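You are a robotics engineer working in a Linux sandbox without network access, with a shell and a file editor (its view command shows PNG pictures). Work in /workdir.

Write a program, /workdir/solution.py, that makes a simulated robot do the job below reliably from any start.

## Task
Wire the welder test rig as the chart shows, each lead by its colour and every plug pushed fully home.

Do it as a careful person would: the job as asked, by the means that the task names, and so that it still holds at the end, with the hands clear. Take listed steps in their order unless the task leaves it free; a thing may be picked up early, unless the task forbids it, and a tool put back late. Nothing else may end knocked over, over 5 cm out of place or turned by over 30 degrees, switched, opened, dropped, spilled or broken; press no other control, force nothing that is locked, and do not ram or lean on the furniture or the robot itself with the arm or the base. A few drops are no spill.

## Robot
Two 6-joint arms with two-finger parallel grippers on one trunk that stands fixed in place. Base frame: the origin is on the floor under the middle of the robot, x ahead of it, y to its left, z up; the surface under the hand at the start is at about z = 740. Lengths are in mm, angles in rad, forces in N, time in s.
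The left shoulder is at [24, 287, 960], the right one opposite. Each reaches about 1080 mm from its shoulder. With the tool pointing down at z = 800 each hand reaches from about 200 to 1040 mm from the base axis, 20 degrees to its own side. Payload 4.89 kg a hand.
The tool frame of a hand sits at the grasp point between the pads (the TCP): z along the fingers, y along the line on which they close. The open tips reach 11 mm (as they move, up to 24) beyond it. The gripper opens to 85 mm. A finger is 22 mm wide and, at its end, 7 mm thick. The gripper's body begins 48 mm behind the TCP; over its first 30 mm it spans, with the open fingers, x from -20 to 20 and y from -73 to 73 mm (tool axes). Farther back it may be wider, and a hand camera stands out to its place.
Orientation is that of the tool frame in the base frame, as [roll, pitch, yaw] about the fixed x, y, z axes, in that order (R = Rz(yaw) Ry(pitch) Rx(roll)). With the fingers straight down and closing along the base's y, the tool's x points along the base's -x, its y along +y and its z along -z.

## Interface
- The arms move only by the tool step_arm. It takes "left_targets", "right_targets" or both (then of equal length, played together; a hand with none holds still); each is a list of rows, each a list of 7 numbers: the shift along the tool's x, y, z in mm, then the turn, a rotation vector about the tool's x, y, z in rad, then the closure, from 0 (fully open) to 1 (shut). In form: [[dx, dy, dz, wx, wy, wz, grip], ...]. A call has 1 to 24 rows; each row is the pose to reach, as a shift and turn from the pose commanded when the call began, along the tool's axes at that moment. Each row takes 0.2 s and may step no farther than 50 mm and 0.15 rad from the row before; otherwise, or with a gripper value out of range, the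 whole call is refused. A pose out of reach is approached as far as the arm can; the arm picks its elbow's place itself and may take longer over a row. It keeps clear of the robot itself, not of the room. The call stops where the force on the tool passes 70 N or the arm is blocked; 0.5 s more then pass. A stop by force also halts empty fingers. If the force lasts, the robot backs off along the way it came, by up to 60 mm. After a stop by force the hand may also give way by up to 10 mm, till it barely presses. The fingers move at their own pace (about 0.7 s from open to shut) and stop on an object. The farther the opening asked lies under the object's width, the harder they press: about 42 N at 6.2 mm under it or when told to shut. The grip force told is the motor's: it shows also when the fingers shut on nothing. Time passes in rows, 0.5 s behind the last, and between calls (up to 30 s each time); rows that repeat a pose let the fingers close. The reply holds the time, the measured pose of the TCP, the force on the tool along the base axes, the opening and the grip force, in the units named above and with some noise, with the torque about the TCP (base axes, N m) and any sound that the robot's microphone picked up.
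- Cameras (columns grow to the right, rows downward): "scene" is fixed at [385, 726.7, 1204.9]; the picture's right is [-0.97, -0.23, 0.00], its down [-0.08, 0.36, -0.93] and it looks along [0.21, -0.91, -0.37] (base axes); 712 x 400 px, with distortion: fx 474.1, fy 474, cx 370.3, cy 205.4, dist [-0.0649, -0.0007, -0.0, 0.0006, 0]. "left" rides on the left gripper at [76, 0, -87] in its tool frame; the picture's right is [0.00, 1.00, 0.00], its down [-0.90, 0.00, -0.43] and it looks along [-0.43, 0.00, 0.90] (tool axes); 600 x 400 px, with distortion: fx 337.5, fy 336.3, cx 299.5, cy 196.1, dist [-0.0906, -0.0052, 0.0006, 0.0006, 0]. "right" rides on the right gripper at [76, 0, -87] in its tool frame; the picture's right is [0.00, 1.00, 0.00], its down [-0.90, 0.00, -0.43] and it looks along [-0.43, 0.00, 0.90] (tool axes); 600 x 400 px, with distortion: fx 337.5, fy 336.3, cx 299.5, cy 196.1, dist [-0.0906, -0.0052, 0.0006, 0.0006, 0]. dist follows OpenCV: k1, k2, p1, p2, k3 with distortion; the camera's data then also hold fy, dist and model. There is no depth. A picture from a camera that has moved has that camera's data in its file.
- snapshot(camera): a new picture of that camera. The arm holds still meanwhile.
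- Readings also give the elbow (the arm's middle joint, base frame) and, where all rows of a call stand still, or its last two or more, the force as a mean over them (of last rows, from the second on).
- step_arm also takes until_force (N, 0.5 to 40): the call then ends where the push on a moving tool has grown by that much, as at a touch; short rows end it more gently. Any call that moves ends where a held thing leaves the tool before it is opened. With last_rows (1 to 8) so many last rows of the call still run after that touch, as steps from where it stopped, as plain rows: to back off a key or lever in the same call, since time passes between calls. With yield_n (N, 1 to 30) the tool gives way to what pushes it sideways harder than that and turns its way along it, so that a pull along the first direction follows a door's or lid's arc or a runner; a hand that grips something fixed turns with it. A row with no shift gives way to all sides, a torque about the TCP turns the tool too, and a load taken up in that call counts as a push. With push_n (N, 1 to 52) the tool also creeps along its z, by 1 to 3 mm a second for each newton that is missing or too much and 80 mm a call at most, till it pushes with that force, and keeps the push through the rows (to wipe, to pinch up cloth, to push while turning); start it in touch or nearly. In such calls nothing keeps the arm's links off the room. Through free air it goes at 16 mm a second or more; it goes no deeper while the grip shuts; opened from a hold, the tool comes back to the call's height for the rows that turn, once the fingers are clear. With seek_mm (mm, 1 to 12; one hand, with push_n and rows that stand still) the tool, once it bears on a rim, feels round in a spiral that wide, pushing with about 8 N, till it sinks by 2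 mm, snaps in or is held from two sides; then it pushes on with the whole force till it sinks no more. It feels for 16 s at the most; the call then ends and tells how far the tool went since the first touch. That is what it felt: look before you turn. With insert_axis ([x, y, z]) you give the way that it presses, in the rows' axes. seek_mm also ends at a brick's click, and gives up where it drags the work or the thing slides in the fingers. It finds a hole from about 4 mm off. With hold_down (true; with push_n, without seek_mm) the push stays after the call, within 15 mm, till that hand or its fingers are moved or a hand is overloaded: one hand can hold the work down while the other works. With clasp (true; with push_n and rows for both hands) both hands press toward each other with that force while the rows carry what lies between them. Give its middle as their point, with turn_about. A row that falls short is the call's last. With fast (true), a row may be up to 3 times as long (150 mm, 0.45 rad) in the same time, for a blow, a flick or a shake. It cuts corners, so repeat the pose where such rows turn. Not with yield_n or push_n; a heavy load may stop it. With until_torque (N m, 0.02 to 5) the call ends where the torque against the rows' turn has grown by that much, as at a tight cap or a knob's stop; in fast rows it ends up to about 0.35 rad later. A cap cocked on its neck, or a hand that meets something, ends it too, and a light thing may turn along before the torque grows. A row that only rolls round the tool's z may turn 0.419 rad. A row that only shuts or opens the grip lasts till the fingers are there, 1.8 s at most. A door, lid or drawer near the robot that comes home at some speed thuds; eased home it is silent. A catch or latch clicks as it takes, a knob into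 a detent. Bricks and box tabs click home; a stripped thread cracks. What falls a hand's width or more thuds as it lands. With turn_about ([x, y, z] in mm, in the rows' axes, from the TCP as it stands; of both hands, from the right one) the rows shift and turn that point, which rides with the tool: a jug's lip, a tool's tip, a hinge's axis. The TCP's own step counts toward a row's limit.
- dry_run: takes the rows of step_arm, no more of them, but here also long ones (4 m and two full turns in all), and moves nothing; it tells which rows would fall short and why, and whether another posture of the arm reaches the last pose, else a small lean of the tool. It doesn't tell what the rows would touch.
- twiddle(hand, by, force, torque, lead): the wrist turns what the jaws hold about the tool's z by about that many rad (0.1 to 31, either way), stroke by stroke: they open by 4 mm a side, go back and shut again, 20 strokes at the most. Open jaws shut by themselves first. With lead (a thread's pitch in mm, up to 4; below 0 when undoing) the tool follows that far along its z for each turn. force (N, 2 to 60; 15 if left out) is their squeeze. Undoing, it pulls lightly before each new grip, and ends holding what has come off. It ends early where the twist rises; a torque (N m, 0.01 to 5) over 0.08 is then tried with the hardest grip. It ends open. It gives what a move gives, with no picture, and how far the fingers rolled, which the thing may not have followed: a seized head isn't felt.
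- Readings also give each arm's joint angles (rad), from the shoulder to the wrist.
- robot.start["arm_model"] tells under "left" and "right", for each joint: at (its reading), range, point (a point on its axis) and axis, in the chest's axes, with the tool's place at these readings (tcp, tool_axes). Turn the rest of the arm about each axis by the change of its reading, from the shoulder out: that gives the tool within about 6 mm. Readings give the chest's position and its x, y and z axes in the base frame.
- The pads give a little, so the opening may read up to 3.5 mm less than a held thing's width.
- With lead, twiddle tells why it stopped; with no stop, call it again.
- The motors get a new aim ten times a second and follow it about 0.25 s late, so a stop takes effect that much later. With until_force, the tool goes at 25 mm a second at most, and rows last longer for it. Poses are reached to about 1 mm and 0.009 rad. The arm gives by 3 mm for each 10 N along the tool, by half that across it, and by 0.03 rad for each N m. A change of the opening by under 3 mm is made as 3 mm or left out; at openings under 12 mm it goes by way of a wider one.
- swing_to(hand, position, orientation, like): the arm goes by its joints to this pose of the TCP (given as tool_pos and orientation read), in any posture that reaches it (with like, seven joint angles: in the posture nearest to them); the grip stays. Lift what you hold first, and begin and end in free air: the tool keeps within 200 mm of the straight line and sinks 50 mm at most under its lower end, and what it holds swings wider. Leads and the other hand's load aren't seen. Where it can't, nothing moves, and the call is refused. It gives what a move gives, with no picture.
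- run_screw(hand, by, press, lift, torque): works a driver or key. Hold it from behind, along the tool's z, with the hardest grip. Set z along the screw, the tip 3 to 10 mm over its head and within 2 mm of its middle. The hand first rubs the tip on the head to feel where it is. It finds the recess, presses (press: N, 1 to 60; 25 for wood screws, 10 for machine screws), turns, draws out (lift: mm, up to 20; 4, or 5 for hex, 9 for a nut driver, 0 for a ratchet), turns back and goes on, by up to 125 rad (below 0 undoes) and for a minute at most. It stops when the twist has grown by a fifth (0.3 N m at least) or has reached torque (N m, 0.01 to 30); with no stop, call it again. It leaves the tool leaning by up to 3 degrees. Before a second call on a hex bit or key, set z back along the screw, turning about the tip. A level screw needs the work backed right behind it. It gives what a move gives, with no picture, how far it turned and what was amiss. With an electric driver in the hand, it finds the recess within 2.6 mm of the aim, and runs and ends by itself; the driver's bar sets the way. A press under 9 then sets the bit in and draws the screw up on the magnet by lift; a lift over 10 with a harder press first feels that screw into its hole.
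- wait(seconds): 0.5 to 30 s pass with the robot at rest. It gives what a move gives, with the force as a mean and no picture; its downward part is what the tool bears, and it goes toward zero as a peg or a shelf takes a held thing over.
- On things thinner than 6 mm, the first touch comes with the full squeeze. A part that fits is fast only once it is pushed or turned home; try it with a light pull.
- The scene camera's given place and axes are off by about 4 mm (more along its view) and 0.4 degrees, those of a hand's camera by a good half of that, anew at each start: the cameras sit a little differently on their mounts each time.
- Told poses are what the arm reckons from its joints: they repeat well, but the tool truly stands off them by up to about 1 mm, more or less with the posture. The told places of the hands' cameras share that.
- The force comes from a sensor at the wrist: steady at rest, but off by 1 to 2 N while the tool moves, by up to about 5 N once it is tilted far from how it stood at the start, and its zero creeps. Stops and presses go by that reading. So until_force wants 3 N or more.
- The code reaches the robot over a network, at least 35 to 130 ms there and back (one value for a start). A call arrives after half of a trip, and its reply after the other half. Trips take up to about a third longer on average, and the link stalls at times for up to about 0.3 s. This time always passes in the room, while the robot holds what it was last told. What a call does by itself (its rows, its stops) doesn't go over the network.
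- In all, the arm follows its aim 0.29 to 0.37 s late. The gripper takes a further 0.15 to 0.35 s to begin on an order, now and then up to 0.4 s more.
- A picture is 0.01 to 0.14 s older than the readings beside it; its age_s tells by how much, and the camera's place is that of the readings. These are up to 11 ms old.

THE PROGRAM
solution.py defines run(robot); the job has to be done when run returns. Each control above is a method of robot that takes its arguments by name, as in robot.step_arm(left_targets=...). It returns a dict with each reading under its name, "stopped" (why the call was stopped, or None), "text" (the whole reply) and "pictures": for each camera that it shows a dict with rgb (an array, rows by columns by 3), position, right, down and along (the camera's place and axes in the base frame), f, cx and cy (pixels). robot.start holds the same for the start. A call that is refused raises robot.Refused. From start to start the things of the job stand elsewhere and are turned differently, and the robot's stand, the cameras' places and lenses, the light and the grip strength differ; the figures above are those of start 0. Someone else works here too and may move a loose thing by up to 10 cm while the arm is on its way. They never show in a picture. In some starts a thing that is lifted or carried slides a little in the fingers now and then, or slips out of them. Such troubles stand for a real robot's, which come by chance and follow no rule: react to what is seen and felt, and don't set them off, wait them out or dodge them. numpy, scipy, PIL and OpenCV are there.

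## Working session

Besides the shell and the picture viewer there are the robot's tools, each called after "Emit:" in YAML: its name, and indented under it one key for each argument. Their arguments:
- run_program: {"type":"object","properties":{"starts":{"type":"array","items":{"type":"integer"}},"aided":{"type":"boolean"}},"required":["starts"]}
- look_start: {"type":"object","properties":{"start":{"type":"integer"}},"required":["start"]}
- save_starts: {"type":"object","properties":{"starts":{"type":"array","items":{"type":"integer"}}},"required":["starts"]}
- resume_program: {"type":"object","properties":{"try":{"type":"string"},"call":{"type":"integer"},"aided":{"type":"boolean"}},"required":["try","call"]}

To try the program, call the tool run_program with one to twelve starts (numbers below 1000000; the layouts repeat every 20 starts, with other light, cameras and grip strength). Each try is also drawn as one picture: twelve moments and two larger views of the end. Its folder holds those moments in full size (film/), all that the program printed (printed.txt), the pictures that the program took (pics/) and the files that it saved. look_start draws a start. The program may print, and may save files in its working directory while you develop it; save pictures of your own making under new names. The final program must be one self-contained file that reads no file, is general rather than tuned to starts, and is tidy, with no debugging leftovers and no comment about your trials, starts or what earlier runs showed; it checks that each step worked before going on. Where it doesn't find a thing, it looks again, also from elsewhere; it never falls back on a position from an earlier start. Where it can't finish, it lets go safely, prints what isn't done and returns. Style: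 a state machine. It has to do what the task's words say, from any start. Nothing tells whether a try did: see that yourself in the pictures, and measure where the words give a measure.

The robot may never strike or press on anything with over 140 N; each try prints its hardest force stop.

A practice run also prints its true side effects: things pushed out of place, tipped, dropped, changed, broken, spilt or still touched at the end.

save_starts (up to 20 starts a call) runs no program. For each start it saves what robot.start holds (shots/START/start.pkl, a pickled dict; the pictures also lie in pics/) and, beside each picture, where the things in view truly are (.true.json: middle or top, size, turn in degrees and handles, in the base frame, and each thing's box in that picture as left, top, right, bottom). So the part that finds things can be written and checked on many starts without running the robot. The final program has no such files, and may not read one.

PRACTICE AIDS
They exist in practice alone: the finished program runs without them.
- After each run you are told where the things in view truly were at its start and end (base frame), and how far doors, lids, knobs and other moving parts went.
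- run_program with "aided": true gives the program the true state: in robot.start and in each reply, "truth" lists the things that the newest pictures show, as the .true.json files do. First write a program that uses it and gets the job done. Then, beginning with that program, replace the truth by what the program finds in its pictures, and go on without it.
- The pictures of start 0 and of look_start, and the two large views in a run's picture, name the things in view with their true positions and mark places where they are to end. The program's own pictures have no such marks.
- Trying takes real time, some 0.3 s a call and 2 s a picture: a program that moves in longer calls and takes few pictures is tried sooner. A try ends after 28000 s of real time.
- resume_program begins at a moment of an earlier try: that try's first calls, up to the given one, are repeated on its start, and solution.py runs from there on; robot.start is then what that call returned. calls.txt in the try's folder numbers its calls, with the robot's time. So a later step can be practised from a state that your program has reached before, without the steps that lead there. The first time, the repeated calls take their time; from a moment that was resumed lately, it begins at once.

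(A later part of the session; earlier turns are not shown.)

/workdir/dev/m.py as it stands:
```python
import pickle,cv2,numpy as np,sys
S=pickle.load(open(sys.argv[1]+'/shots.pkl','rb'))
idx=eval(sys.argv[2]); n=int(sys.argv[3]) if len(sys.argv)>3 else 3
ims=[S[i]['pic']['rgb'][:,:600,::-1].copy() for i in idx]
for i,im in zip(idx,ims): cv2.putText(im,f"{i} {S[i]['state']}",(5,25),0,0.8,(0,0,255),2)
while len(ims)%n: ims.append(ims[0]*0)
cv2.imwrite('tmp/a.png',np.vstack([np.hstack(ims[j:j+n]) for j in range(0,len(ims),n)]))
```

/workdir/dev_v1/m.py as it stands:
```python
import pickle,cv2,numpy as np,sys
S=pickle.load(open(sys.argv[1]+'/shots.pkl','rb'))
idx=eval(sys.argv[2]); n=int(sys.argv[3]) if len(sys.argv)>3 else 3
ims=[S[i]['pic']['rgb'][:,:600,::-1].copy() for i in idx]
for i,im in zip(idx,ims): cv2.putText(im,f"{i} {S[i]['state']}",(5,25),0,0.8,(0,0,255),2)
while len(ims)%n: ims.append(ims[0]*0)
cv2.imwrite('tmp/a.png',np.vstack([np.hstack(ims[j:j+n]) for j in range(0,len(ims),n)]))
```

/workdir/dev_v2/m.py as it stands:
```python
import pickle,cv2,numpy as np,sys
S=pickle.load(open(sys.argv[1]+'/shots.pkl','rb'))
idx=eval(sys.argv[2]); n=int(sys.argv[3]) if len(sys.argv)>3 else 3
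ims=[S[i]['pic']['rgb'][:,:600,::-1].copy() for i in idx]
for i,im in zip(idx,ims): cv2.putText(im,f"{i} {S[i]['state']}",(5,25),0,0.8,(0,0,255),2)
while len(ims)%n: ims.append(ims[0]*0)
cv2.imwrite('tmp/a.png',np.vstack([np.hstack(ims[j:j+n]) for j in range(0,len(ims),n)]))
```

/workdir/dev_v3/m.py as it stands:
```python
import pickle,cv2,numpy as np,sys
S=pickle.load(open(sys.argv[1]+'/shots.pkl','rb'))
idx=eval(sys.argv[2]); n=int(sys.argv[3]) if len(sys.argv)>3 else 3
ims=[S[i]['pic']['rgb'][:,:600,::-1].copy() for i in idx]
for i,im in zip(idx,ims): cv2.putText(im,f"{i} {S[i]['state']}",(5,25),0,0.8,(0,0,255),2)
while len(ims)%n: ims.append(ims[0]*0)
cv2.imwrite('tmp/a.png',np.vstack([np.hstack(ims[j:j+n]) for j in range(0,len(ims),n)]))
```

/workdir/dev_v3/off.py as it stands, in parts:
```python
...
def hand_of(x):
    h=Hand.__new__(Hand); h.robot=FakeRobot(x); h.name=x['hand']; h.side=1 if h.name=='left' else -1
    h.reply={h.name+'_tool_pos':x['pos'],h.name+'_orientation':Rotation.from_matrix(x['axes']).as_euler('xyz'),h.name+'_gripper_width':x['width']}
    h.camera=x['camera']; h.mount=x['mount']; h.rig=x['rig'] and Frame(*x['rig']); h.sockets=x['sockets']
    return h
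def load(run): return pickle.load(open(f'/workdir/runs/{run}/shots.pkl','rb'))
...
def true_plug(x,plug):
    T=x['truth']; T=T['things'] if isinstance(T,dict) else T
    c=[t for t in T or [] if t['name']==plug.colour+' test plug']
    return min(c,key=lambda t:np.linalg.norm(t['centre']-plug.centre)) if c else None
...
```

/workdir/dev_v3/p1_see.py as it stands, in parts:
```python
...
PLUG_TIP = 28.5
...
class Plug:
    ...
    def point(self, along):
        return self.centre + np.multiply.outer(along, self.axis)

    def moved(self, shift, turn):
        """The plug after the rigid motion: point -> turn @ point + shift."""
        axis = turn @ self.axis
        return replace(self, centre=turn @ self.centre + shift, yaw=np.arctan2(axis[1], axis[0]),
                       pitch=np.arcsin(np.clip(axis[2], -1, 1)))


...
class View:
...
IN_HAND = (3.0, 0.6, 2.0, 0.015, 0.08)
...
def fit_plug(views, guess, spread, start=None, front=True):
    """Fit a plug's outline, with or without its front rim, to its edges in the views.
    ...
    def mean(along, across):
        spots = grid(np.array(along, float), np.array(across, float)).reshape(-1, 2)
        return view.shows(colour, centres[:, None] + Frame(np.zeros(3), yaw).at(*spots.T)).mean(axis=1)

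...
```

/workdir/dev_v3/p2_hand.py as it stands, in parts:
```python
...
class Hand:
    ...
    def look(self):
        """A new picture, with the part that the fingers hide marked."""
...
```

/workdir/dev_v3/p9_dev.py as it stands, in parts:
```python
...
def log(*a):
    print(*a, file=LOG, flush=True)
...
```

```bash
cd /workdir; show(){ awk -v a=$2 -v b=$3 '{ if (match($0,/#[0-9]+/)) {n=substr($0,RSTART+1,RLENGTH-1)+0} else if (match($0,/call [0-9]+/)) {n=substr($0,RSTART+5,RLENGTH-5)+0}; if (n>=a && n<=b) print }' runs/$1/log.txt | grep -v "shot [0-9]\|^  ->" | cut -c1-200; }; declare -f show > dev/fn.sh; show 011_start7 122 184; show 011_start9 213 256;  show 011_start12 42 88
```

```text
    FLASH yellow[ 776.6 -197.8  747.3] y-2 p-0.2 s0.85 cost -1.0 open 28.0 tilt 15 local [-5.1  0.  19. ]
choose call 125 t=183 shot=35
    right FLASH
grasp call 125 t=183 shot=35
      #126 r [ 753.7 -196.7  833.9] F[-0.4 -0.8  0.7] w28.5   
      #128 r [ 769.6 -197.7  773.2] F[ 0.  -0.8 -0.2] w28.5   
      #129 r [ 770.7 -197.2  769.6] F[-0.8  0.4  0.9] w28.5   
      #130 r [ 771.8 -197.9  766.3] F[-0.7 -0.4  0.8] w28.5   
      #131 r [ 771.8 -198.1  766.6] F[-0.5 -1.3  2.2] w14.8   
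carry call 131 t=194 shot=36
      #132 r [ 771.4 -197.7  770.1] F[-0.6 -0.2  0.4] w14.8   
      #133 r [ 751.9 -197.6  778.3] F[-0.5  0.   1. ] w14.8   
      #134 r [ 751.6 -197.9  822.7] F[-0.2 -0.5 -0.4] w14.8   
      #135 r [ 761.7 -264.4  822.7] F[-1.1  0.4 -0.2] w14.8   
      #136 r [ 781.1 -264.1  821.6] F[-0.9 -0.3  0.6] w14.8   
      #137 r [ 790.2 -264.1  800.3] F[-0.4 -0.4  0.7] w14.8   
aim call 137 t=206 shot=36
    held yellow[ 0.3  0.  19.9] y180 p14.9 s0.85 -> yellow[ 0.9  0.  18.1] y180 p17.9 s0.70 mouth [ 0.  -0.5  0.3]
enter call 138 t=206 shot=37
      #139 r [ 806.9 -264.7  798.8] F[-0.4 -0.1  0.4] w14.8 d=-22.7  
      #140 r [ 811.6 -264.3  798.8] F[-1.9 -0.9  1.6] w14.8 d=-5.1  
      #141 r [ 813.1 -265.1  799. ] F[-3.2 -2.1  1.6] w14.8 d=-0.5  
      #142 r [ 814.2 -264.8  799.3] F[-7.2 -3.2  2.4] w14.8 d=1.0  
      #143 r [ 815.8 -264.8  799. ] F[-9.2 -2.8  2. ] w14.8 d=2.0  
      #144 r [ 817.2 -264.8  799.3] F[-11.2  -3.1   2.6] w14.8 d=3.6  
push call 144 t=213 shot=37
      #145 r [ 817.7 -264.8  799.5] F[-14.5  -3.7   3.2] w14.8 d=5.0  
      #146 r [ 817.9 -264.8  799.6] F[-21.2  -4.    4.7] w14.8 d=5.4  
      #147 r [ 818.7 -264.8  800.4] F[-22.9  -3.2   6. ] w14.8 d=5.5  
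      #148 r [ 820.6 -264.9  801.4] F[-23.2  -1.7   5.4] w14.8 d=6.3  
      #149 r [ 821.6 -264.9  802.2] F[-27.4  -2.3   6.1] w14.8 d=8.2  
      #150 r [ 821.9 -264.8  802.4] F[-28.9  -2.    6. ] w14.8 d=9.1  
      #151 r [ 824.  -264.8  802.5] F[-28.7  -1.    6.3] w14.8 d=9.4  
      #152 r [ 827.1 -264.9  803.1] F[-26.2  -1.5   5.1] w14.8 d=11.5  
      #153 r [ 827.4 -264.9  803.1] F[-29.1  -1.9   5.6] w14.8 d=14.6  
      #154 r [ 827.5 -264.9  803.2] F[-35.9  -2.2   5.1] w14.8 d=14.8  
      #155 r [ 827.6 -264.9  803.3] F[-40.2  -0.9   5.8] w14.8 d=14.9  
      #156 r [ 827.8 -265.   803.4] F[-46.8  -0.9   7.5] w14.8 d=14.9  
      #157 r [ 827.8 -264.9  803.5] F[-49.2  -2.1   6.3] w14.8 d=15.0  
      #158 r [ 828.  -264.9  803.6] F[-56.1  -2.4   7.2] w14.8 d=14.9  
      #159 r [ 827.2 -265.   802.9] F[-3.5  3.3 -2.8] w14.8 d=15.0  
release call 159 t=228 shot=37
      #160 r [ 827.2 -265.   803. ] F[ 0.1 -0.1  0.1] w23.8   
      #161 r [ 812.2 -266.9  856.5] F[-0.5 -0.7  0.9] w23.8   
    standoff FLASH 4.2
      #163 r [ 811.9 -266.4  886.9] F[ 0.2 -1.3  0.5] w23.8   
      #164 r [ 849.6 -264.8  916.2] F[-0.7  0.   0.1] w85.0   
      #165 r [ 849.5 -264.9  885.8] F[-0.4 -0.1  0. ] w85.0   
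    standoff FLASH 4.4
      #167 r [ 823.1 -260.4  887.6] F[ 0.  -0.6  1.4] w85.0   
    standoff FLASH 3.7
regrip call 168 t=239 shot=40
      #169 r [ 804.1 -263.4  849.4] F[-1.  -0.7  0.4] w24.6   
      #170 r [ 818.  -264.7  801.6] F[-0.4 -0.4  0.6] w24.6   
      #171 r [ 817.4 -263.7  799. ] F[-0.4 -0.7  1. ] w24.6   
      #172 r [ 818.4 -263.2  796.4] F[-0.3 -0.8  1.8] w24.6   
      #173 r [ 818.6 -264.6  796.1] F[-0.8 -3.8  1.3] w14.8   
push call 173 t=249 shot=40
      #174 r [ 818.6 -264.7  796.2] F[-6.5 -2.6  2.4] w14.8 d=9.8  
      #175 r [ 818.6 -264.7  796.3] F[-9.6 -3.6  2.9] w14.8 d=9.8  
      #176 r [ 818.7 -264.7  796.4] F[-17.1  -4.    3.9] w14.8 d=9.7  
      #177 r [ 820.4 -265.   796.7] F[-15.7  -2.3   3.4] w14.4 d=9.7  
      #178 r [ 822.1 -265.   796.6] F[-15.9  -2.4   1.6] w14.4 d=11.4  ['heard: snap']
      #179 r [ 822.5 -265.   796.6] F[-19.9  -1.8   3.1] w14.4 d=13.1  
      #180 r [ 822.6 -265.   796.7] F[-27.1  -2.1   4.4] w14.4 d=13.5  
      #181 r [ 822.3 -265.1  796.4] F[-2.8 -0.3 -0.8] w14.4 d=13.5  
release call 181 t=256 shot=40
      #182 r [ 823.2 -264.6  797.5] F[-0.5 -0.5  1.1] w23.0   
      #183 r [ 808.9 -264.5  850.7] F[-0.4 -0.2  0. ] w23.0   
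    standoff FLASH -0.3
survey call 184 t=261 shot=41
    PROBE white[661.6  -0.  747.7] y-4 p0.2 s0.94 cost 1.1 open 19.0 tilt 15 local [-16.8  -0.   18.9]
choose call 216 t=293 shot=51
    right PROBE
grasp call 216 t=293 shot=51
      #217 r [626.5   2.2 834.4] F[-0.5  0.  -1.1] w19.2   
      #219 r [642.6   1.3 773.1] F[-0.9  0.  -1. ] w19.2   
      #220 r [644.6   1.  770.3] F[-1.2 -0.1 -0.9] w19.2   
      #221 r [645.6   1.5 767. ] F[-1.1 -0.4 -1. ] w19.2   
      #222 r [645.6   1.5 767. ] F[-1.1 -0.3 -1. ] w14.7   
carry call 222 t=304 shot=52
      #223 r [645.6   1.2 770.3] F[-1.1  0.2 -1.7] w14.7   
      #224 r [627.5   2.4 778.8] F[-0.9  0.5 -2. ] w14.7   
      #225 r [627.4   2.4 822.7] F[-1.4  0.  -1.2] w14.7   
      #226 r [ 650.9 -159.3  823.4] F[-1.3  0.3 -1.5] w14.7   
      #227 r [ 670.8 -159.8  823.1] F[-1.  -0.6 -1.4] w14.7   
      #228 r [ 679.2 -159.5  801.7] F[-1.  -0.4 -1.3] w14.7   
aim call 228 t=319 shot=52
    held white[-10.6  -0.   22.8] y180 p14.8 s0.94 -> white[-9.7 -0.  21.7] y180 p19.6 s0.70 mouth [-0.  -0.9 -0.2]
enter call 229 t=319 shot=53
      #230 r [ 695.8 -161.   799.9] F[-1.4  0.2 -1.5] w14.7 d=-22.6  
      #231 r [ 699.9 -159.4  798.6] F[-1.3  0.1 -1.4] w14.7 d=-4.3  
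      #232 r [ 701.3 -160.2  798.5] F[-2.6 -0.6 -0.9] w14.7 d=-0.4  
      #233 r [ 702.7 -160.3  798.6] F[-5.3 -1.6 -0.8] w14.7 d=1.0  
      #234 r [ 703.4 -160.1  798.4] F[-8.5 -0.7 -0.1] w14.7 d=2.4  
      #235 r [ 704.8 -160.3  798.6] F[-12.5  -2.3   1.1] w14.7 d=3.0  
push call 235 t=326 shot=53
      #236 r [ 704.9 -160.3  798.6] F[-16.7  -3.1   1.3] w14.7 d=4.3  
      #237 r [ 705.  -160.3  798.6] F[-20.7  -1.8   2.2] w14.7 d=4.4  
      #238 r [ 705.5 -160.3  798.8] F[-26.1  -1.2   3.4] w14.7 d=4.4  
      #239 r [ 706.6 -160.1  799.5] F[-27.9  -2.1   4.8] w14.7 d=4.8  
      #240 r [ 708.9 -160.5  800.9] F[-27.   -0.3   5.7] w14.7 d=5.8  
      #241 r [ 710.8 -160.2  801.9] F[-26.5  -2.    5.8] w14.7 d=8.1  
      #242 r [ 711.1 -160.1  802.1] F[-31.3  -0.5   6. ] w14.7 d=10.0  
      #243 r [ 712.  -160.2  802.3] F[-32.8  -1.    6.6] w14.3 d=10.2  
      #244 r [ 716.2 -160.4  804.8] F[-28.1   0.    6. ] w13.6 d=11.1  
      #245 r [ 717.4 -160.   805.1] F[-29.4   0.1   7.3] w13.6 d=15.4  
      #246 r [ 717.7 -160.3  805.3] F[-31.6  -0.4   8.1] w13.6 d=16.6  
      #247 r [ 720.6 -160.2  806.5] F[-30.2   0.5   7.8] w12.9 d=16.8  
      #248 r [ 726.8 -160.   812.2] F[-18.7  -0.3  13. ] w0.0 d=19.8  
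      #249 r [ 726.9 -160.2  811.2] F[-1.5  2.1  9.1] w0.0 d=26.3  
release call 249 t=338 shot=53
      #250 r [ 726.4 -160.3  812.7] F[-1.2  0.  -1.9] w8.0   
      #251 r [ 708.  -161.7  856.9] F[-0.9 -0.3 -1.8] w8.0   
    standoff PROBE 8.8
      #253 r [ 748.1 -160.   886. ] F[-0.7  0.2  0. ] w85.0   
    standoff PROBE 8.2
      #255 r [ 721.6 -155.4  888.1] F[-1.6 -0.3 -0.8] w85.0   
    standoff PROBE 8.5
regrip call 256 t=349 shot=56
    L red[638.8 151.7 748.5] y-12 p-0.1 s0.97 cost -1.0 open 28.0 tilt 15 local [-5.2 -0.  19. ]
choose call 43 t=58 shot=19
    left L
grasp call 43 t=58 shot=19
      #44 l [616.1 155.6 835.3] F[ 0.7 -0.3  1. ] w27.7   
      #46 l [632.5 153.7 774.1] F[0.1 0.2 1. ] w27.7   
      #47 l [632.6 152.9 770.7] F[-0.2 -0.6  0.2] w27.7   
      #48 l [633.5 153.2 767.6] F[ 0.  -0.3  0.7] w27.7   
      #49 l [633.5 153.2 767.6] F[-0.2 -0.3  0.6] w14.8   
carry call 49 t=70 shot=20
      #50 l [633.6 153.1 771.4] F[ 0.3 -0.9 -0.4] w14.8   
      #51 l [601.8 154.3 779.2] F[ 0.9 -0.2  0. ] w14.8   
      #52 l [601.9 154.2 824.3] F[ 0.  -0.4 -1. ] w14.8   
      #53 l [611.1 242.9 823.9] F[ 0.2 -0.6 -0.2] w14.8   
      #54 l [630.3 242.5 823.7] F[ 0.1 -1.  -0.4] w14.8   
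      #55 l [639.2 243.  801.5] F[ 0.8 -0.5 -0.2] w14.8   
aim call 55 t=83 shot=20
    held red[-0.4 -0.  19.9] y180 p14.8 s0.97 -> red[-0.2 -0.  19.7] y180 p17.2 s0.84 mouth [ 0.   0.2 -0.1]
enter call 56 t=83 shot=21
      #57 l [655.1 242.8 801.5] F[-0.3 -1.   0.2] w14.8 d=-22.7  
      #58 l [661.2 241.9 801.5] F[-0.2 -0.7  0.4] w14.8 d=-5.9  
      #59 l [662.9 242.7 801. ] F[-1.1  0.5 -1. ] w14.8 d=0.1  
      #60 l [664.2 242.4 801.2] F[-3.2  2.4 -0.3] w14.8 d=1.7  
      #61 l [665.3 242.6 801.4] F[-7.1  2.2  0.1] w14.8 d=3.0  
      #62 l [667.9 242.6 801.2] F[-5.2  1.7  0.1] w14.8 d=4.0  
      #63 l [668.7 242.7 801.5] F[-9.8  2.   1.4] w14.8 d=6.7  
push call 63 t=91 shot=21
      #64 l [669.1 242.7 801.5] F[-12.1   1.9   1.9] w14.8 d=7.4  
      #65 l [669.8 242.4 801.6] F[-17.5   1.7   3.3] w14.8 d=7.7  
      #66 l [670.3 242.4 801.8] F[-20.3   1.4   4. ] w14.8 d=8.4  
      #67 l [671.6 242.5 802.3] F[-22.8   1.3   4. ] w14.8 d=8.8  
      #68 l [672.9 242.6 802.8] F[-24.2   2.1   4.9] w14.8 d=10.0  
      #69 l [674.  242.9 802.9] F[-24.   -1.1   4.3] w14.8 d=11.3  
      #70 l [676.1 242.6 803.8] F[-24.5   0.3   4.8] w14.8 d=12.4  
      #71 l [676.6 242.6 803.9] F[-26.8  -1.3   5. ] w14.8 d=14.5  
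      #72 l [678.  242.6 804.3] F[-27.4  -1.5   6.2] w14.8 d=14.9  
      #73 l [678.4 242.6 804.4] F[-32.6   1.3   6.3] w14.8 d=16.3  
      #74 l [678.5 242.5 804.5] F[-38.6   1.3   7.3] w14.8 d=16.6  
      #75 l [678.7 242.5 804.4] F[-44.    0.6   6.2] w14.8 d=16.6  
      #76 l [678.9 242.5 804.4] F[-49.6  -0.1   7. ] w14.8 d=16.7  
      #77 l [679.  242.5 804.5] F[-52.1   0.3   5.6] w14.8 d=16.8  
      #78 l [679.1 242.5 804.6] F[-57.5  -0.3   6.6] w14.8 d=16.8  
      #79 l [677.8 242.6 804.2] F[-10.1  -3.5  -3.9] w14.8 d=16.8  
release call 79 t=108 shot=21
      #80 l [677.9 242.6 804.3] F[ 0.2 -0.4 -0.2] w22.2   
      #81 l [664.7 244.  859. ] F[ 0.9 -0.6 -0.4] w22.2   
    standoff L 5.0
      #83 l [664.9 243.9 889.1] F[ 0.1 -0.1 -1. ] w22.2   
      #84 l [700.5 240.2 917.9] F[ 0.2 -0.4  0.1] w85.0   
      #85 l [700.7 240.1 887.7] F[ 0.6 -0.3  0.4] w85.0   
    standoff L 4.4
      #87 l [674.5 237.  890.4] F[-0.2 -0.4 -0.9] w85.0   
    standoff L 4.8
regrip call 88 t=120 shot=24
```

```bash
cd /workdir; cat > dev/t13.py <<'E'
import sys,re,glob,numpy as np
np.set_printoptions(precision=2,suppress=True,linewidth=200)
rows=[]
for f in sorted(sum([glob.glob(f'/workdir/runs/{r}*/log.txt') for r in sys.argv[1:]],[])):
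    T=open(f).read()
    for m in re.finditer(r'    held (.*?)\n(.*?)\nrelease',T,re.S):
        a=re.findall(r'\[(.*?)\] y\S+ p(\S+) s(\S+)',m[1]); d=np.array(a[1][0].split(),float)-np.array(a[0][0].split(),float); dp=float(a[1][1])-float(a[0][1])
        if 'put_down' in m[2] or 'survey' in m[2]: continue
        C=[(np.array(c[0].split(),float),np.array(c[1].split(),float),'snap' in c[2]) for c in re.findall(r'#\d+ . \[(.*?)\] F\[(.*?)\](.*)',m[2])]
        rest=C[0][1]; k=next((i for i,c in enumerate(C) if c[2]),None)
        ne=m[2].split('push call')[0].count('#')
        F=np.array([c[1]-rest for c in C]); P=np.array([c[0] for c in C])
        kk=k if k else len(C)-2
        pre=-F[max(ne-3,0):kk+1,0].min()
        i0=max(ne-5,1)
        rows.append((dp,d[0],d[2],float(a[1][2]),pre,P[kk,2]-P[i0,2],F[kk,2],P[kk,1]-P[i0,1],F[kk,1],ne,k is not None,C[0][0][1]>0))
R=np.array(rows); print(len(R))
print('dp dx dz supp peak dzTool Fz dy Fy nenter snap')
for lo,hi in((-20,-2),(-2,-0.7),(-0.7,0.7),(0.7,1.5),(1.5,2.5),(2.5,3.5),(3.5,20)):
    r=R[(R[:,0]>=lo)&(R[:,0]<hi)]; print(len(r),r.mean(0),r[:,5].std())
print(np.percentile(R[:,4],[5,25,50,75,90,95,100]))
print(R[(R[:,4]>22)|(R[:,9]>9)])
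E
python dev/t13.py 010 011
```

```text
158
dp dx dz supp peak dzTool Fz dy Fy nenter snap
3 [-4.3   0.87  0.67  0.75 15.63 -0.87 -0.1   0.13 -0.47  8.67  1.    0.  ] 0.8259674462242851
2 [-1.3  -0.6   0.7   0.88 17.35  0.4   0.45 -0.35 -0.85  7.    1.    0.  ] 0.19999999999998863
70 [ 0.16 -0.22  0.33  0.81 14.36 -0.06  0.61 -0.11 -0.21  6.96  1.    0.4 ] 0.5625180269220253
43 [ 1.07 -0.16 -0.    0.8  15.84  0.12  0.74 -0.03 -0.2   7.07  1.    0.3 ] 0.5412862512949997
21 [ 1.92 -0.55  0.03  0.81 16.83  0.3   0.86 -0.08 -0.51  6.86  0.95  0.48] 0.8476725504783589
11 [ 2.92  0.38 -0.58  0.78 20.39  1.01  1.32 -0.1  -0.29  6.91  0.91  0.55] 1.2544136953207778
8 [ 4.5   0.95 -1.31  0.77 22.77  2.42  3.45 -0.14  0.11  7.25  0.88  0.5 ] 4.236375219453544
[ 8.4  11.62 15.45 18.8  21.2  23.93 57.2 ]
[[-0.7  -1.4   0.6   0.92 21.2   1.    1.5   0.1  -1.3  19.    1.    1.  ]
 [ 0.2  -2.2   2.6   0.56 40.5  -2.2   1.8  -0.4  -1.1   7.    1.    0.  ]
 [ 4.2   1.6  -2.    0.85 23.9   1.2   1.9   0.   -0.6   6.    1.    0.  ]
 [ 2.4   0.4  -0.7   0.8  23.2   0.5   1.3   0.1   1.    7.    1.    1.  ]
 [ 2.4   0.2  -0.2   0.84 57.2   3.6   6.4  -0.2   0.7   7.    0.    1.  ]
 [ 5.    0.3  -2.    0.79 24.8   0.3   0.9   0.2   0.5  13.    1.    1.  ]
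 [ 3.8   0.6  -0.9   0.9  24.4   0.8   2.3  -0.1   1.3   7.    1.    1.  ]
 [-1.8   0.2  -0.5   0.87 23.3   0.6   0.3  -0.1  -1.6   7.    1.    0.  ]
 [ 3.4   1.1  -1.    0.86 25.3   0.9   0.5   0.1  -1.1   7.    1.    0.  ]
 [ 2.9  -0.3  -1.5   0.78 22.6   1.    1.6   0.    0.3   7.    1.    1.  ]
 [ 3.    0.6  -1.8   0.7  55.7   4.8   6.8  -0.6  -2.3   6.    0.    0.  ]
 [-6.5   2.2  -0.3   0.75 12.   -1.4   0.4   0.5   0.7  10.    1.    0.  ]
 [ 0.8   0.3  -0.5   0.8   7.7  -0.3  -1.2  -0.4  -2.3  15.    1.    0.  ]
 [ 4.8   0.9  -1.1   0.7  31.4  13.6  14.5  -0.6  -0.5   6.    0.    0.  ]
 [ 1.4  -0.1   0.    0.82 24.1   0.5   2.6  -0.2   1.6   7.    1.    1.  ]]
```

```bash
cd /workdir; cat > dev/t14.py <<'E'
exec(open('/workdir/dev/off.py').read())
import multiprocessing as mp
def one(run):
    S=load(run); out=[]
    for i,x in enumerate(S):
        if x['state']!='aim': continue
        h=hand_of(x); v=h.look(); e=Plug(*x['held']).moved(h.position,h.axes); t=true_plug(x,e)
        if t is None: continue
        loose=fit_plug([v],e,IN_HAND); tight=fit_plug([v],e,(3.0,0.6,1.5,0.015,0.008))
        c=np.array(t['centre'])
        out.append((run,i,[*(e.point(0.75)-c),*(loose.point(0.75)-c),*(tight.point(0.75)-c),loose.support,tight.support,np.degrees(loose.pitch),np.degrees(tight.pitch),(loose.point(PLUG_TIP)-e.point(PLUG_TIP))[2],(tight.point(PLUG_TIP)-e.point(PLUG_TIP))[2]]))
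    return out
runs=[r.split('/')[-1] for a in sys.argv[1:] for r in sorted(glob.glob(f'/workdir/runs/{a}*'))]
with mp.Pool(4) as p: R=sum(p.map(one,runs),[])
A=np.array([r[2] for r in R]); np.set_printoptions(precision=2)
print(A.mean(0)); print(A.std(0))
for r in R:
    if r[2][9]-r[2][10]>0.08 or r[2][10]<0.6 or abs(r[2][2])>2.5: print(r[0],r[1],np.array(r[2]))
E
python dev/t14.py 010 011; nproc; python - <<'E'
import pickle
S=pickle.load(open('/workdir/runs/011_start7/shots.pkl','rb')); print(S[36]['truth'][1] if isinstance(S[36]['truth'],list) else S[36]['truth'])
E
```

```text
[-0.6   0.16  0.34 -0.48  0.44  0.31  0.08  0.44 -0.18  0.8   0.81 -0.91 -0.02 -0.49 -0.56]
[0.63 0.52 0.81 0.77 0.89 0.8  0.85 0.88 0.79 0.07 0.07 1.4  0.21 0.64 0.58]
010_start1 44 [ 0.23  0.4  -0.31 -1.61  0.91 -0.25 -1.52  1.04  0.37  0.7   0.57  4.36  0.23  2.11  0.73]
010_start3 76 [ 0.48  0.3   0.2   1.52  1.21 -0.21  2.33  1.19 -1.02  0.52  0.58 -1.93  0.08 -1.43 -1.27]
010_start3 95 [-1.96  0.43  0.87 -1.51  0.27  0.67 -1.96  0.28  0.78  0.61  0.52  0.51  0.13  0.02 -0.05]
011_start10 100 [-0.85  0.02  0.34  0.16 -1.35  1.12  3.76 -1.29 -2.15  0.79  0.71 -5.9  -0.41 -2.06 -2.68]
011_start12 87 [-0.19  0.08  1.13 -0.43 -0.7   1.94  1.43 -0.65  0.2   0.88  0.76 -3.35 -0.32 -0.76 -1.03]
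011_start5 92 [-0.59  0.7  -1.32 -0.77  1.63  0.18  1.15  1.62 -1.45  0.77  0.67 -2.93 -0.04  0.05 -0.19]
011_start7 109 [ 1.34  0.06  2.53 -2.36  1.46  1.86  0.09  1.46 -0.27  0.7   0.72 -4.19 -0.19 -2.76 -2.96]
2
{'name': 'red test plug', 'centre': [774.0, 157.0, 747.0], 'size': [15.0, 15.0, 55.0], 'yaw': -81.0, 'tilt': 90, 'foot_top_z': [740.0, 755.0]}
```

```bash
cd /workdir; cat > dev/t15.py <<'E'
exec(open('/workdir/dev/off.py').read())
import collections
runs=[r.split('/')[-1] for a in sys.argv[1:] for r in sorted(glob.glob(f'/workdir/runs/{a}*'))]
C=collections.Counter()
for run in runs:
    S=load(run)
    for i,x in enumerate(S):
        if x['state']!='aim': continue
        h=hand_of(x); e=Plug(*x['held']).moved(h.position,h.axes); t=true_plug(x,e)
        if t is None: continue
        C[t['tilt']]+=1
        if abs(t['tilt']-90)>1: print(run,i,t['tilt'],t['yaw'],np.array(t['centre'])-e.point(0.75),x['held'][1])
print(C)
E
python dev/t15.py 010 011
```

```text
010_start1 28 92 -91.0 [ 0.2  0.4 -0.9] [-0.  -0.  19.9]
010_start1 76 93 -90.0 [ 0.3 -0.2 -0.7] [-0.1  0.  19. ]
010_start2 76 92 -90.0 [ 0.8  0.1 -0.9] [ 0.1  0.  18.5]
010_start2 84 96 -91.0 [ 1.1 -0.4  1.2] [-7.1  0.  18.8]
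010_start3 68 88 -90.0 [ 1.4 -1.2 -0.2] [ 0.2 -0.  19. ]
010_start3 76 88 -89.0 [-0.5 -0.3 -0.2] [-0.9  0.  17.1]
010_start4 28 92 -91.0 [-0.2 -1.8 -1.2] [-3.  -0.  21.2]
011_start10 100 88 -90.0 [ 0.8 -0.  -0.3] [-11.8  -0.   21.4]
011_start13 28 92 -90.0 [ 0.4  0.1 -0.8] [-0.1  0.  18.9]
011_start13 60 92 -90.0 [ 0.7  0.3 -0.4] [-0.2 -0.  19.1]
011_start14 71 92 -90.0 [-0.3  0.1 -0.5] [-0.2 -0.  18.1]
011_start14 82 92 -90.0 [-0.4 -0.2 -1.3] [-1.   0.  18.3]
011_start14 101 92 -90.0 [ 0.4  0.4 -0.2] [ 0.2 -0.  19.4]
011_start15 52 92 -91.0 [1.4 0.3 0.1] [-0.7  0.  19.4]
011_start15 76 95 -91.0 [ 1.8  0.  -0. ] [ 0.6  0.  19.2]
011_start15 87 92 -91.0 [ 1.2  0.6 -0.6] [ 0.4  0.  20.3]
011_start4 44 92 -91.0 [-0.1 -1.6 -1. ] [-0.3 -0.  18.4]
011_start4 91 92 -90.0 [ 4. -1.  0.] [-0.3 -0.  21. ]
011_start5 76 92 -92.0 [-0.8 -0.3 -0.2] [ 1.2 -0.  19.8]
011_start5 100 92 -91.0 [ 0.7  0.1 -0.3] [ 0.5 -0.  21.1]
011_start6 52 92 -90.0 [ 0.7  0.2 -0.8] [-1.1 -0.  19.6]
011_start6 105 92 -90.0 [ 0.4 -0.2 -0.4] [-0.4 -0.  19.3]
011_start7 63 92 -91.0 [-0.3  0.3  0. ] [-1.   0.  19.2]
011_start8 28 92 -90.0 [ 0.9  0.2 -1.6] [-0.5 -0.  18.7]
011_start9 71 92 -90.0 [ 1.6  0.5 -0.7] [-0.1  0.  18.7]
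011_start9 79 92 -90.0 [ 1.4  0.5 -0.2] [-0.3 -0.  18.6]
011_start9 87 92 -90.0 [ 1.3 -0.2  0.3] [-3.8  0.  20.4]
Counter({90: 61, 91: 54, 92: 21, 89: 16, 88: 3, 93: 1, 96: 1, 95: 1})
```

```bash
cd /workdir; . dev/fn.sh; show 011_start4 415 434; show 011_start4 488 498; show 011_start7 446 472; python dev/m.py runs/011_start4 "[103,104,105,106,107,108,119,120,122,124,127,130]" 3
```

```text
    L red[700.4  87.  748.7] y-10 p-0.5 s0.61 cost 8.0 
choose call 415 t=627 shot=103
    left L
pull_free call 415 t=627 shot=103
      #416 l [667.5 101.4 835.3] F[ 1.5 -1.3 -1.5] w85.0   
      #418 l [623.7 103.5 838.1] F[-0.6 -0.1 -0.7] w85.0   
      #420 l [624.1  99.  837.9] F[-1.2 -1.1 -0.6] w85.0   
      #422 l [649.8  90.8 855.9] F[ 0.  -0.9 -0.9] w20.3   
      #423 l [649.6  92.5 774. ] F[-0.2 -1.2 -0.5] w20.3   
      #424 l [650.1  91.5 768.7] F[ 0.1 -1.1 -0.1] w20.3   
      #425 l [649.7  91.4 766. ] F[-0.1 -1.9 -1.4] w20.3   
      #426 l [649.7  91.5 766. ] F[ 0.1 -1.5 -1.4] w3.1   
      #427 l [649.7  91.5 771.8] F[ 0.5 -0.9 -1.2] w3.1   
      #428 l [590.6  92.3 771.8] F[ 0.9 -0.8 -0.7] w3.1   
      #429 l [589.6  91.7 771.9] F[ 0.8 -0.5 -0.9] w11.2   
      #430 l [590.2  91.7 872. ] F[ 0.4 -0.6 -1.2] w11.2   
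survey call 430 t=662 shot=106
      #431 l [724.5 145.  977.8] F[ 1.4 -0.7 -1.3] w85.0   ['heard: thud']
    2 views L:r(-134,146,20)=0.0+0.0 4:y(-58,-84,24)=0.0+0.0
choose call 434 t=668 shot=108
    left L
      #489 r [ 675.  -177.2  854.3] F[-0.2  0.2 -0.3] w19.9   
      #490 r [ 674.9 -177.3  770.6] F[-0.5 -0.3 -0.2] w19.9   
      #491 r [ 674.8 -177.5  767.4] F[-0.5  0.2  0.2] w19.9   
      #492 r [ 675.2 -177.3  764.5] F[-0.6 -0.5  0.3] w19.9   
      #493 r [ 675.1 -177.4  764.6] F[-0.3 -0.3  0.1] w3.1   
      #494 r [ 674.8 -177.5  770.3] F[-0.2 -0.3  0. ] w2.8   
      #495 r [ 606.3 -178.   771.1] F[ 2.2 -0.8  0.5] w3.1  STOP stopped in row 16 (right hand): the force on the tool changed by as much as was asked; the commanded pose now lies on the row's li 
      #496 r [ 605.4 -177.6  770.2] F[ 0.1 -0.4 -0.1] w11.2   
      #497 r [ 604.5 -177.6  869.8] F[-0.3 -0.2 -0.5] w11.2   
survey call 497 t=775 shot=122
      #447 r [ 676.7 -162.8  854.5] F[ 0.3 -1.   0.3] w19.9   
      #448 r [ 677.5 -162.3  770.3] F[-0.5 -0.9  0.4] w19.9   
      #449 r [ 677.4 -162.5  767.4] F[-0.4 -1.4 -0.3] w19.9   
      #450 r [ 677.3 -162.4  764.4] F[0.2 0.2 0.4] w19.9   
      #451 r [ 677.3 -162.4  764.4] F[0.  0.1 0.3] w3.5   
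      #452 r [ 677.4 -162.4  770.2] F[-0.5 -0.4 -0.8] w3.5   
      #453 r [ 589.4 -237.   770.2] F[ 1.  -0.5 -0.5] w3.5   
      #454 r [ 579.6 -246.7  770.4] F[ 4.  -0.5  0.4] w3.5   
      #455 r [ 580.4 -246.5  770.8] F[ 0.1  0.2 -0.5] w11.7   
      #456 r [ 580.  -247.1  865.3] F[ 4.9 -0.3 -1.8] w12.1  STOP stopped in row 11 (right hand): the force on the tool changed by as much as was asked; the commanded pose now lies on the row's li 
      #457 r [ 605.8 -248.4  854.7] F[-0.1 -0.2 -0.2] w11.7   
      #458 r [ 640.3 -250.4  854.9] F[-0.7 -0.9 -0.3] w11.7   
      #459 r [ 640.1 -250.4  910.1] F[-0.7 -1.2 -0.2] w11.7   
survey call 459 t=690 shot=97
    2 views 4:y(-175,-160,57)=0.0+0.0
choose call 463 t=696 shot=99
    right 4
inspect call 464 t=700 shot=99
    4 yellow[ 671.  -180.1  749.6] y57 p1.1 s0.81 cost -0.7 open 28.0 tilt 16 local [-9.1  0.  16.8]
choose call 470 t=707 shot=102
    right 4
grasp call 470 t=707 shot=102
      #471 r [ 656.3 -204.   834.1] F[-0.1  0.  -0.9] w28.1   
survey call 472 t=712 shot=103
```

View /workdir/tmp/a.png

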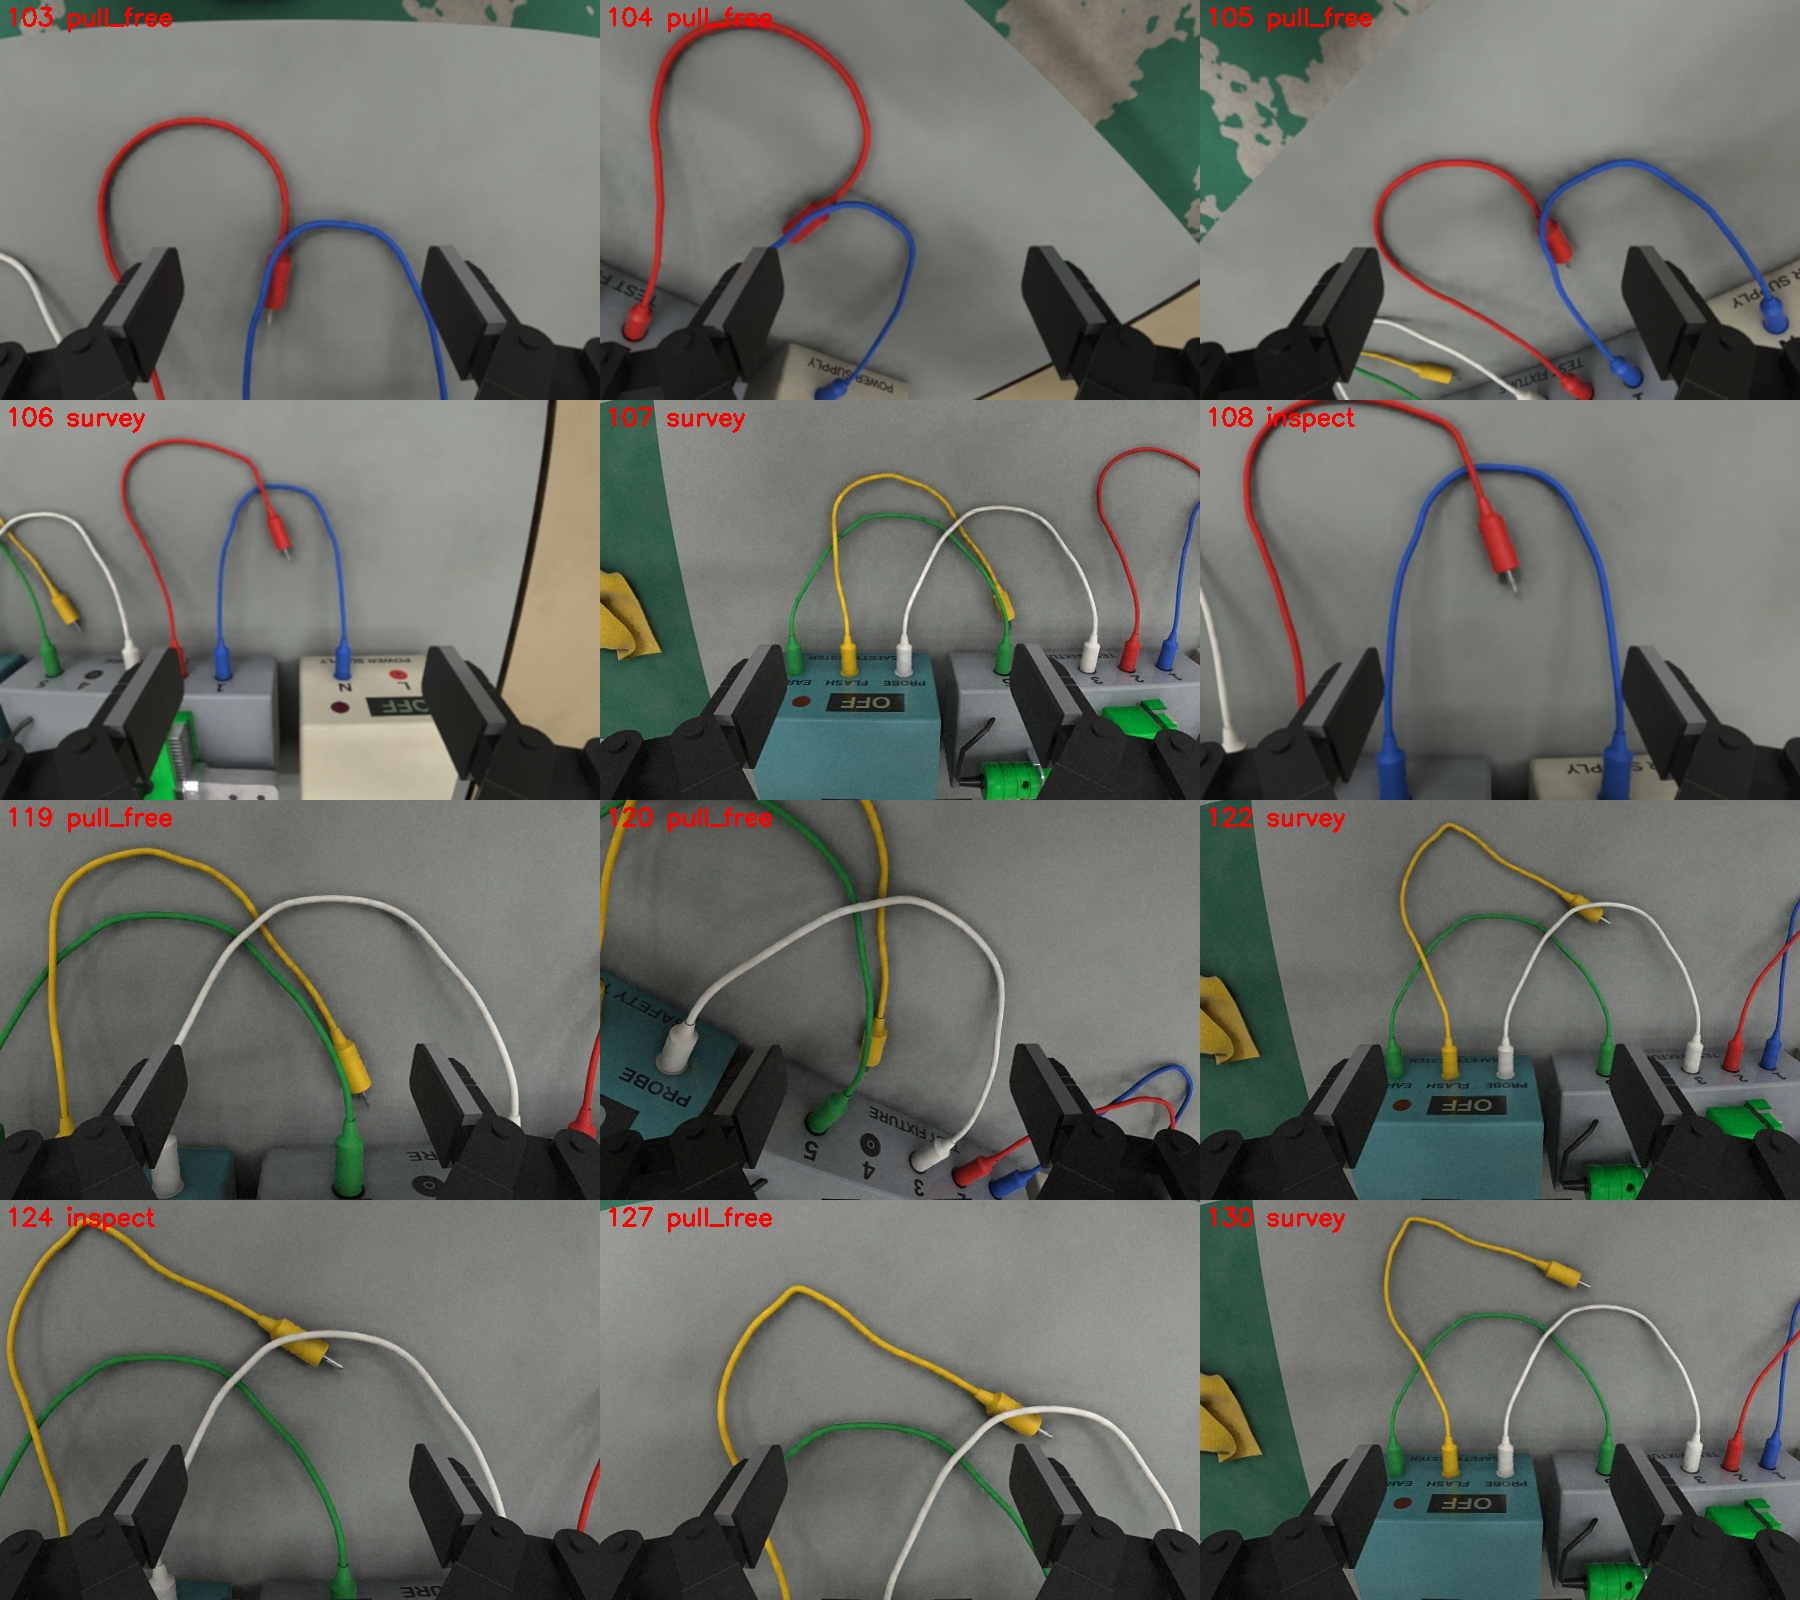

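```bash
cd /workdir; cat > dev/t16.py <<'E'
import sys,re,glob,pickle,numpy as np
np.set_printoptions(precision=1,suppress=True,linewidth=200)
allr=[]
for d in sorted(sum([glob.glob(f'/workdir/runs/{r}*') for r in sys.argv[1:]],[])):
    S=pickle.load(open(d+'/shots.pkl','rb')); T=open(d+'/log.txt').read(); R={'left':[],'right':[]}
    for m in re.finditer(r'inspect call \d+ t=\d+ shot=(\d+)\n(?:.*\n)*?    \S+ (\w+)\[(.*?)\] y(\S+) p(\S+) s(\S+)',T):
        x=S[int(m[1])]; c=np.array(m[3].split(),float); yaw=np.radians(float(m[4])); c=c+0.75*np.array([np.cos(yaw),np.sin(yaw),0])
        tt=[t for t in x['truth'] or [] if t['name']==m[2]+' test plug']
        if not tt: continue
        t=min(tt,key=lambda t:np.linalg.norm(t['centre']-c)); e=c-t['centre']; dy=(float(m[4])-t['yaw']-90+180)%360-180
        al=e[0]*np.cos(yaw)+e[1]*np.sin(yaw); ac=-e[0]*np.sin(yaw)+e[1]*np.cos(yaw)
        R[x['hand']].append([*e,dy,float(m[6])]); allr.append([al,ac,e[2],dy])
        if abs(al)>2.2 or abs(ac)>2.2 or abs(e[2])>1.8 or abs(dy)>4: print('   ',d[-11:],m[1],x['hand'],m[2],'yaw',m[4],'along,across,z',np.array([al,ac,e[2]]),'dyaw',dy,'s',m[6],'true z',t['centre'][2],t['tilt'])
    print(d[-11:],*[f"{h} {np.mean(r,0)} sd {np.std(r,0)[:3]}" for h,r in R.items() if r])
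print(np.mean(allr,0),np.std(allr,0))
E
python dev/t16.py 010 011
```

```text
/010_start1 left [-0.6  1.1  1.1 -0.3  0.8] sd [0.6 0.1 0.4] right [-0.2  0.5  0.1 -0.4  0.9] sd [0.3 0.3 0.7]
/010_start2 left [-1.1  0.7  0.4  0.5  0.9] sd [0.5 0.7 0.1] right [-0.3  0.3 -0.3  0.1  0.9] sd [0.4 0.4 0.6]
    /010_start3 24 right green yaw 17 along,across,z [0.2 1.5 2.2] dyaw -1.0 s 0.86 true z 747.0 90
    /010_start3 32 right yellow yaw -5 along,across,z [-0.8  1.8  2.2] dyaw 0.0 s 0.93 true z 747.0 90
    /010_start3 48 right yellow yaw -13 along,across,z [-0.7  1.9  2. ] dyaw 0.0 s 0.93 true z 747.0 90
/010_start3 left [-0.3  0.1  0.6  0.2  0.9] sd [0.2 0.4 0.5] right [-0.1  1.7  1.3 -0.4  0.9] sd [0.3 0.5 0.9]
    /010_start4 62 right white yaw -17 along,across,z [-1.1  2.4  0.6] dyaw 0.0 s 0.95 true z 747.0 90
    /010_start4 73 right white yaw -17 along,across,z [-1.1  2.5  0.9] dyaw 0.0 s 0.93 true z 747.0 90
    /010_start4 103 right white yaw -10 along,across,z [-1.5  2.3 -0.3] dyaw 1.0 s 0.94 true z 748.0 90
    /010_start4 114 right white yaw -10 along,across,z [-1.7  2.2  0.1] dyaw 1.0 s 0.93 true z 748.0 90
/010_start4 left [-0.5  0.4 -0.2  0.6  0.7] sd [0.2 0.4 0.4] right [-0.7  1.7  0.3  0.   0.8] sd [0.3 0.4 0.3]
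011_start10 left [ 0.5 -1.5  0.5  0.   0.8] sd [0.3 0.3 0.6] right [-0.3 -0.9  0.8  0.   0.9] sd [0.2 0.4 0.5]
011_start11 left [-0.4  0.4  0.4 -0.8  0.8] sd [0.4 0.4 0.8] right [ 0.1  1.2 -0.8  0.   0.9] sd [0.5 0.3 0.7]
011_start12 left [-0.3 -1.   0.7  0.4  0.9] sd [0.3 0.5 0.5] right [-0.7 -0.9  0.2  0.2  0.9] sd [0.3 0.5 0.7]
011_start13 left [-0.2 -0.1  0.7 -0.4  0.9] sd [0.3 0.4 0.4] right [-0.1  0.6 -0.5  0.3  0.9] sd [0.3 0.1 0.3]
011_start14 left [-0.4 -0.3  0.7  0.   1. ] sd [0.1 0.2 0.6] right [-0.2  0.7  0.5  0.   0.8] sd [0.5 0.3 0.7]
011_start15 left [-0.6 -0.3 -0.4  0.   0.9] sd [0.4 0.4 0.4] right [-0.9 -0.6 -0.  -0.3  0.9] sd [0.2 0.3 0.5]
    /011_start4 59 right white yaw -17 along,across,z [-1.5  2.5 -0.2] dyaw 0.0 s 0.90 true z 747.0 90
    /011_start4 87 right red yaw -35 along,across,z [-2.8  1.6 -1.3] dyaw 0.0 s 0.90 true z 749.0 86
/011_start4 left [-0.1  0.6  0.8  0.5  0.8] sd [0.2 0.3 0.4] right [-0.8  1.8 -0.2 -0.3  0.9] sd [0.3 0.6 0.6]
    /011_start5 48 right green yaw -17 along,across,z [-0.8  1.4  1.9] dyaw 0.0 s 0.92 true z 747.0 90
    /011_start5 72 left white yaw 69 along,across,z [ 0.8 -0.   0. ] dyaw -11.0 s 0.77 true z 759.0 77
/011_start5 left [-0.5  1.2 -0.7 -1.8  0.9] sd [0.4 0.5 0.7] right [-0.1  1.3  1.1  0.   0.9] sd [0.4 0.4 0.6]
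/011_start6 left [-0.6  0.  -0.1  0.   0.9] sd [0.4 0.5 0.4] right [-0.8 -0.1  0.3  0.   0.9] sd [0.3 0.3 0.5]
    /011_start7 24 right green yaw -47 along,across,z [-1.8  1.3 -2.1] dyaw 0.0 s 0.54 true z 748.0 90
/011_start7 left [-0.8  0.1 -1.3  0.   0.9] sd [0.5 0.2 0.4] right [-0.6  1.5 -0.2  0.   0.7] sd [0.4 0.4 1.2]
/011_start8 left [-0.5  0.3 -0.3  0.3  0.9] sd [0.1 0.5 0.3] right [-0.4  0.1  0.4 -0.7  1. ] sd [0.4 0.7 0.5]
/011_start9 left [-0.9  0.   0.1 -0.2  0.9] sd [0.2 0.4 0.7] right [-0.6  1.  -0.2 -0.2  0.9] sd [0.2 0.1 0.7]
[-0.5  0.6  0.2 -0.1] [0.6 0.9 0.8 0.9]
```

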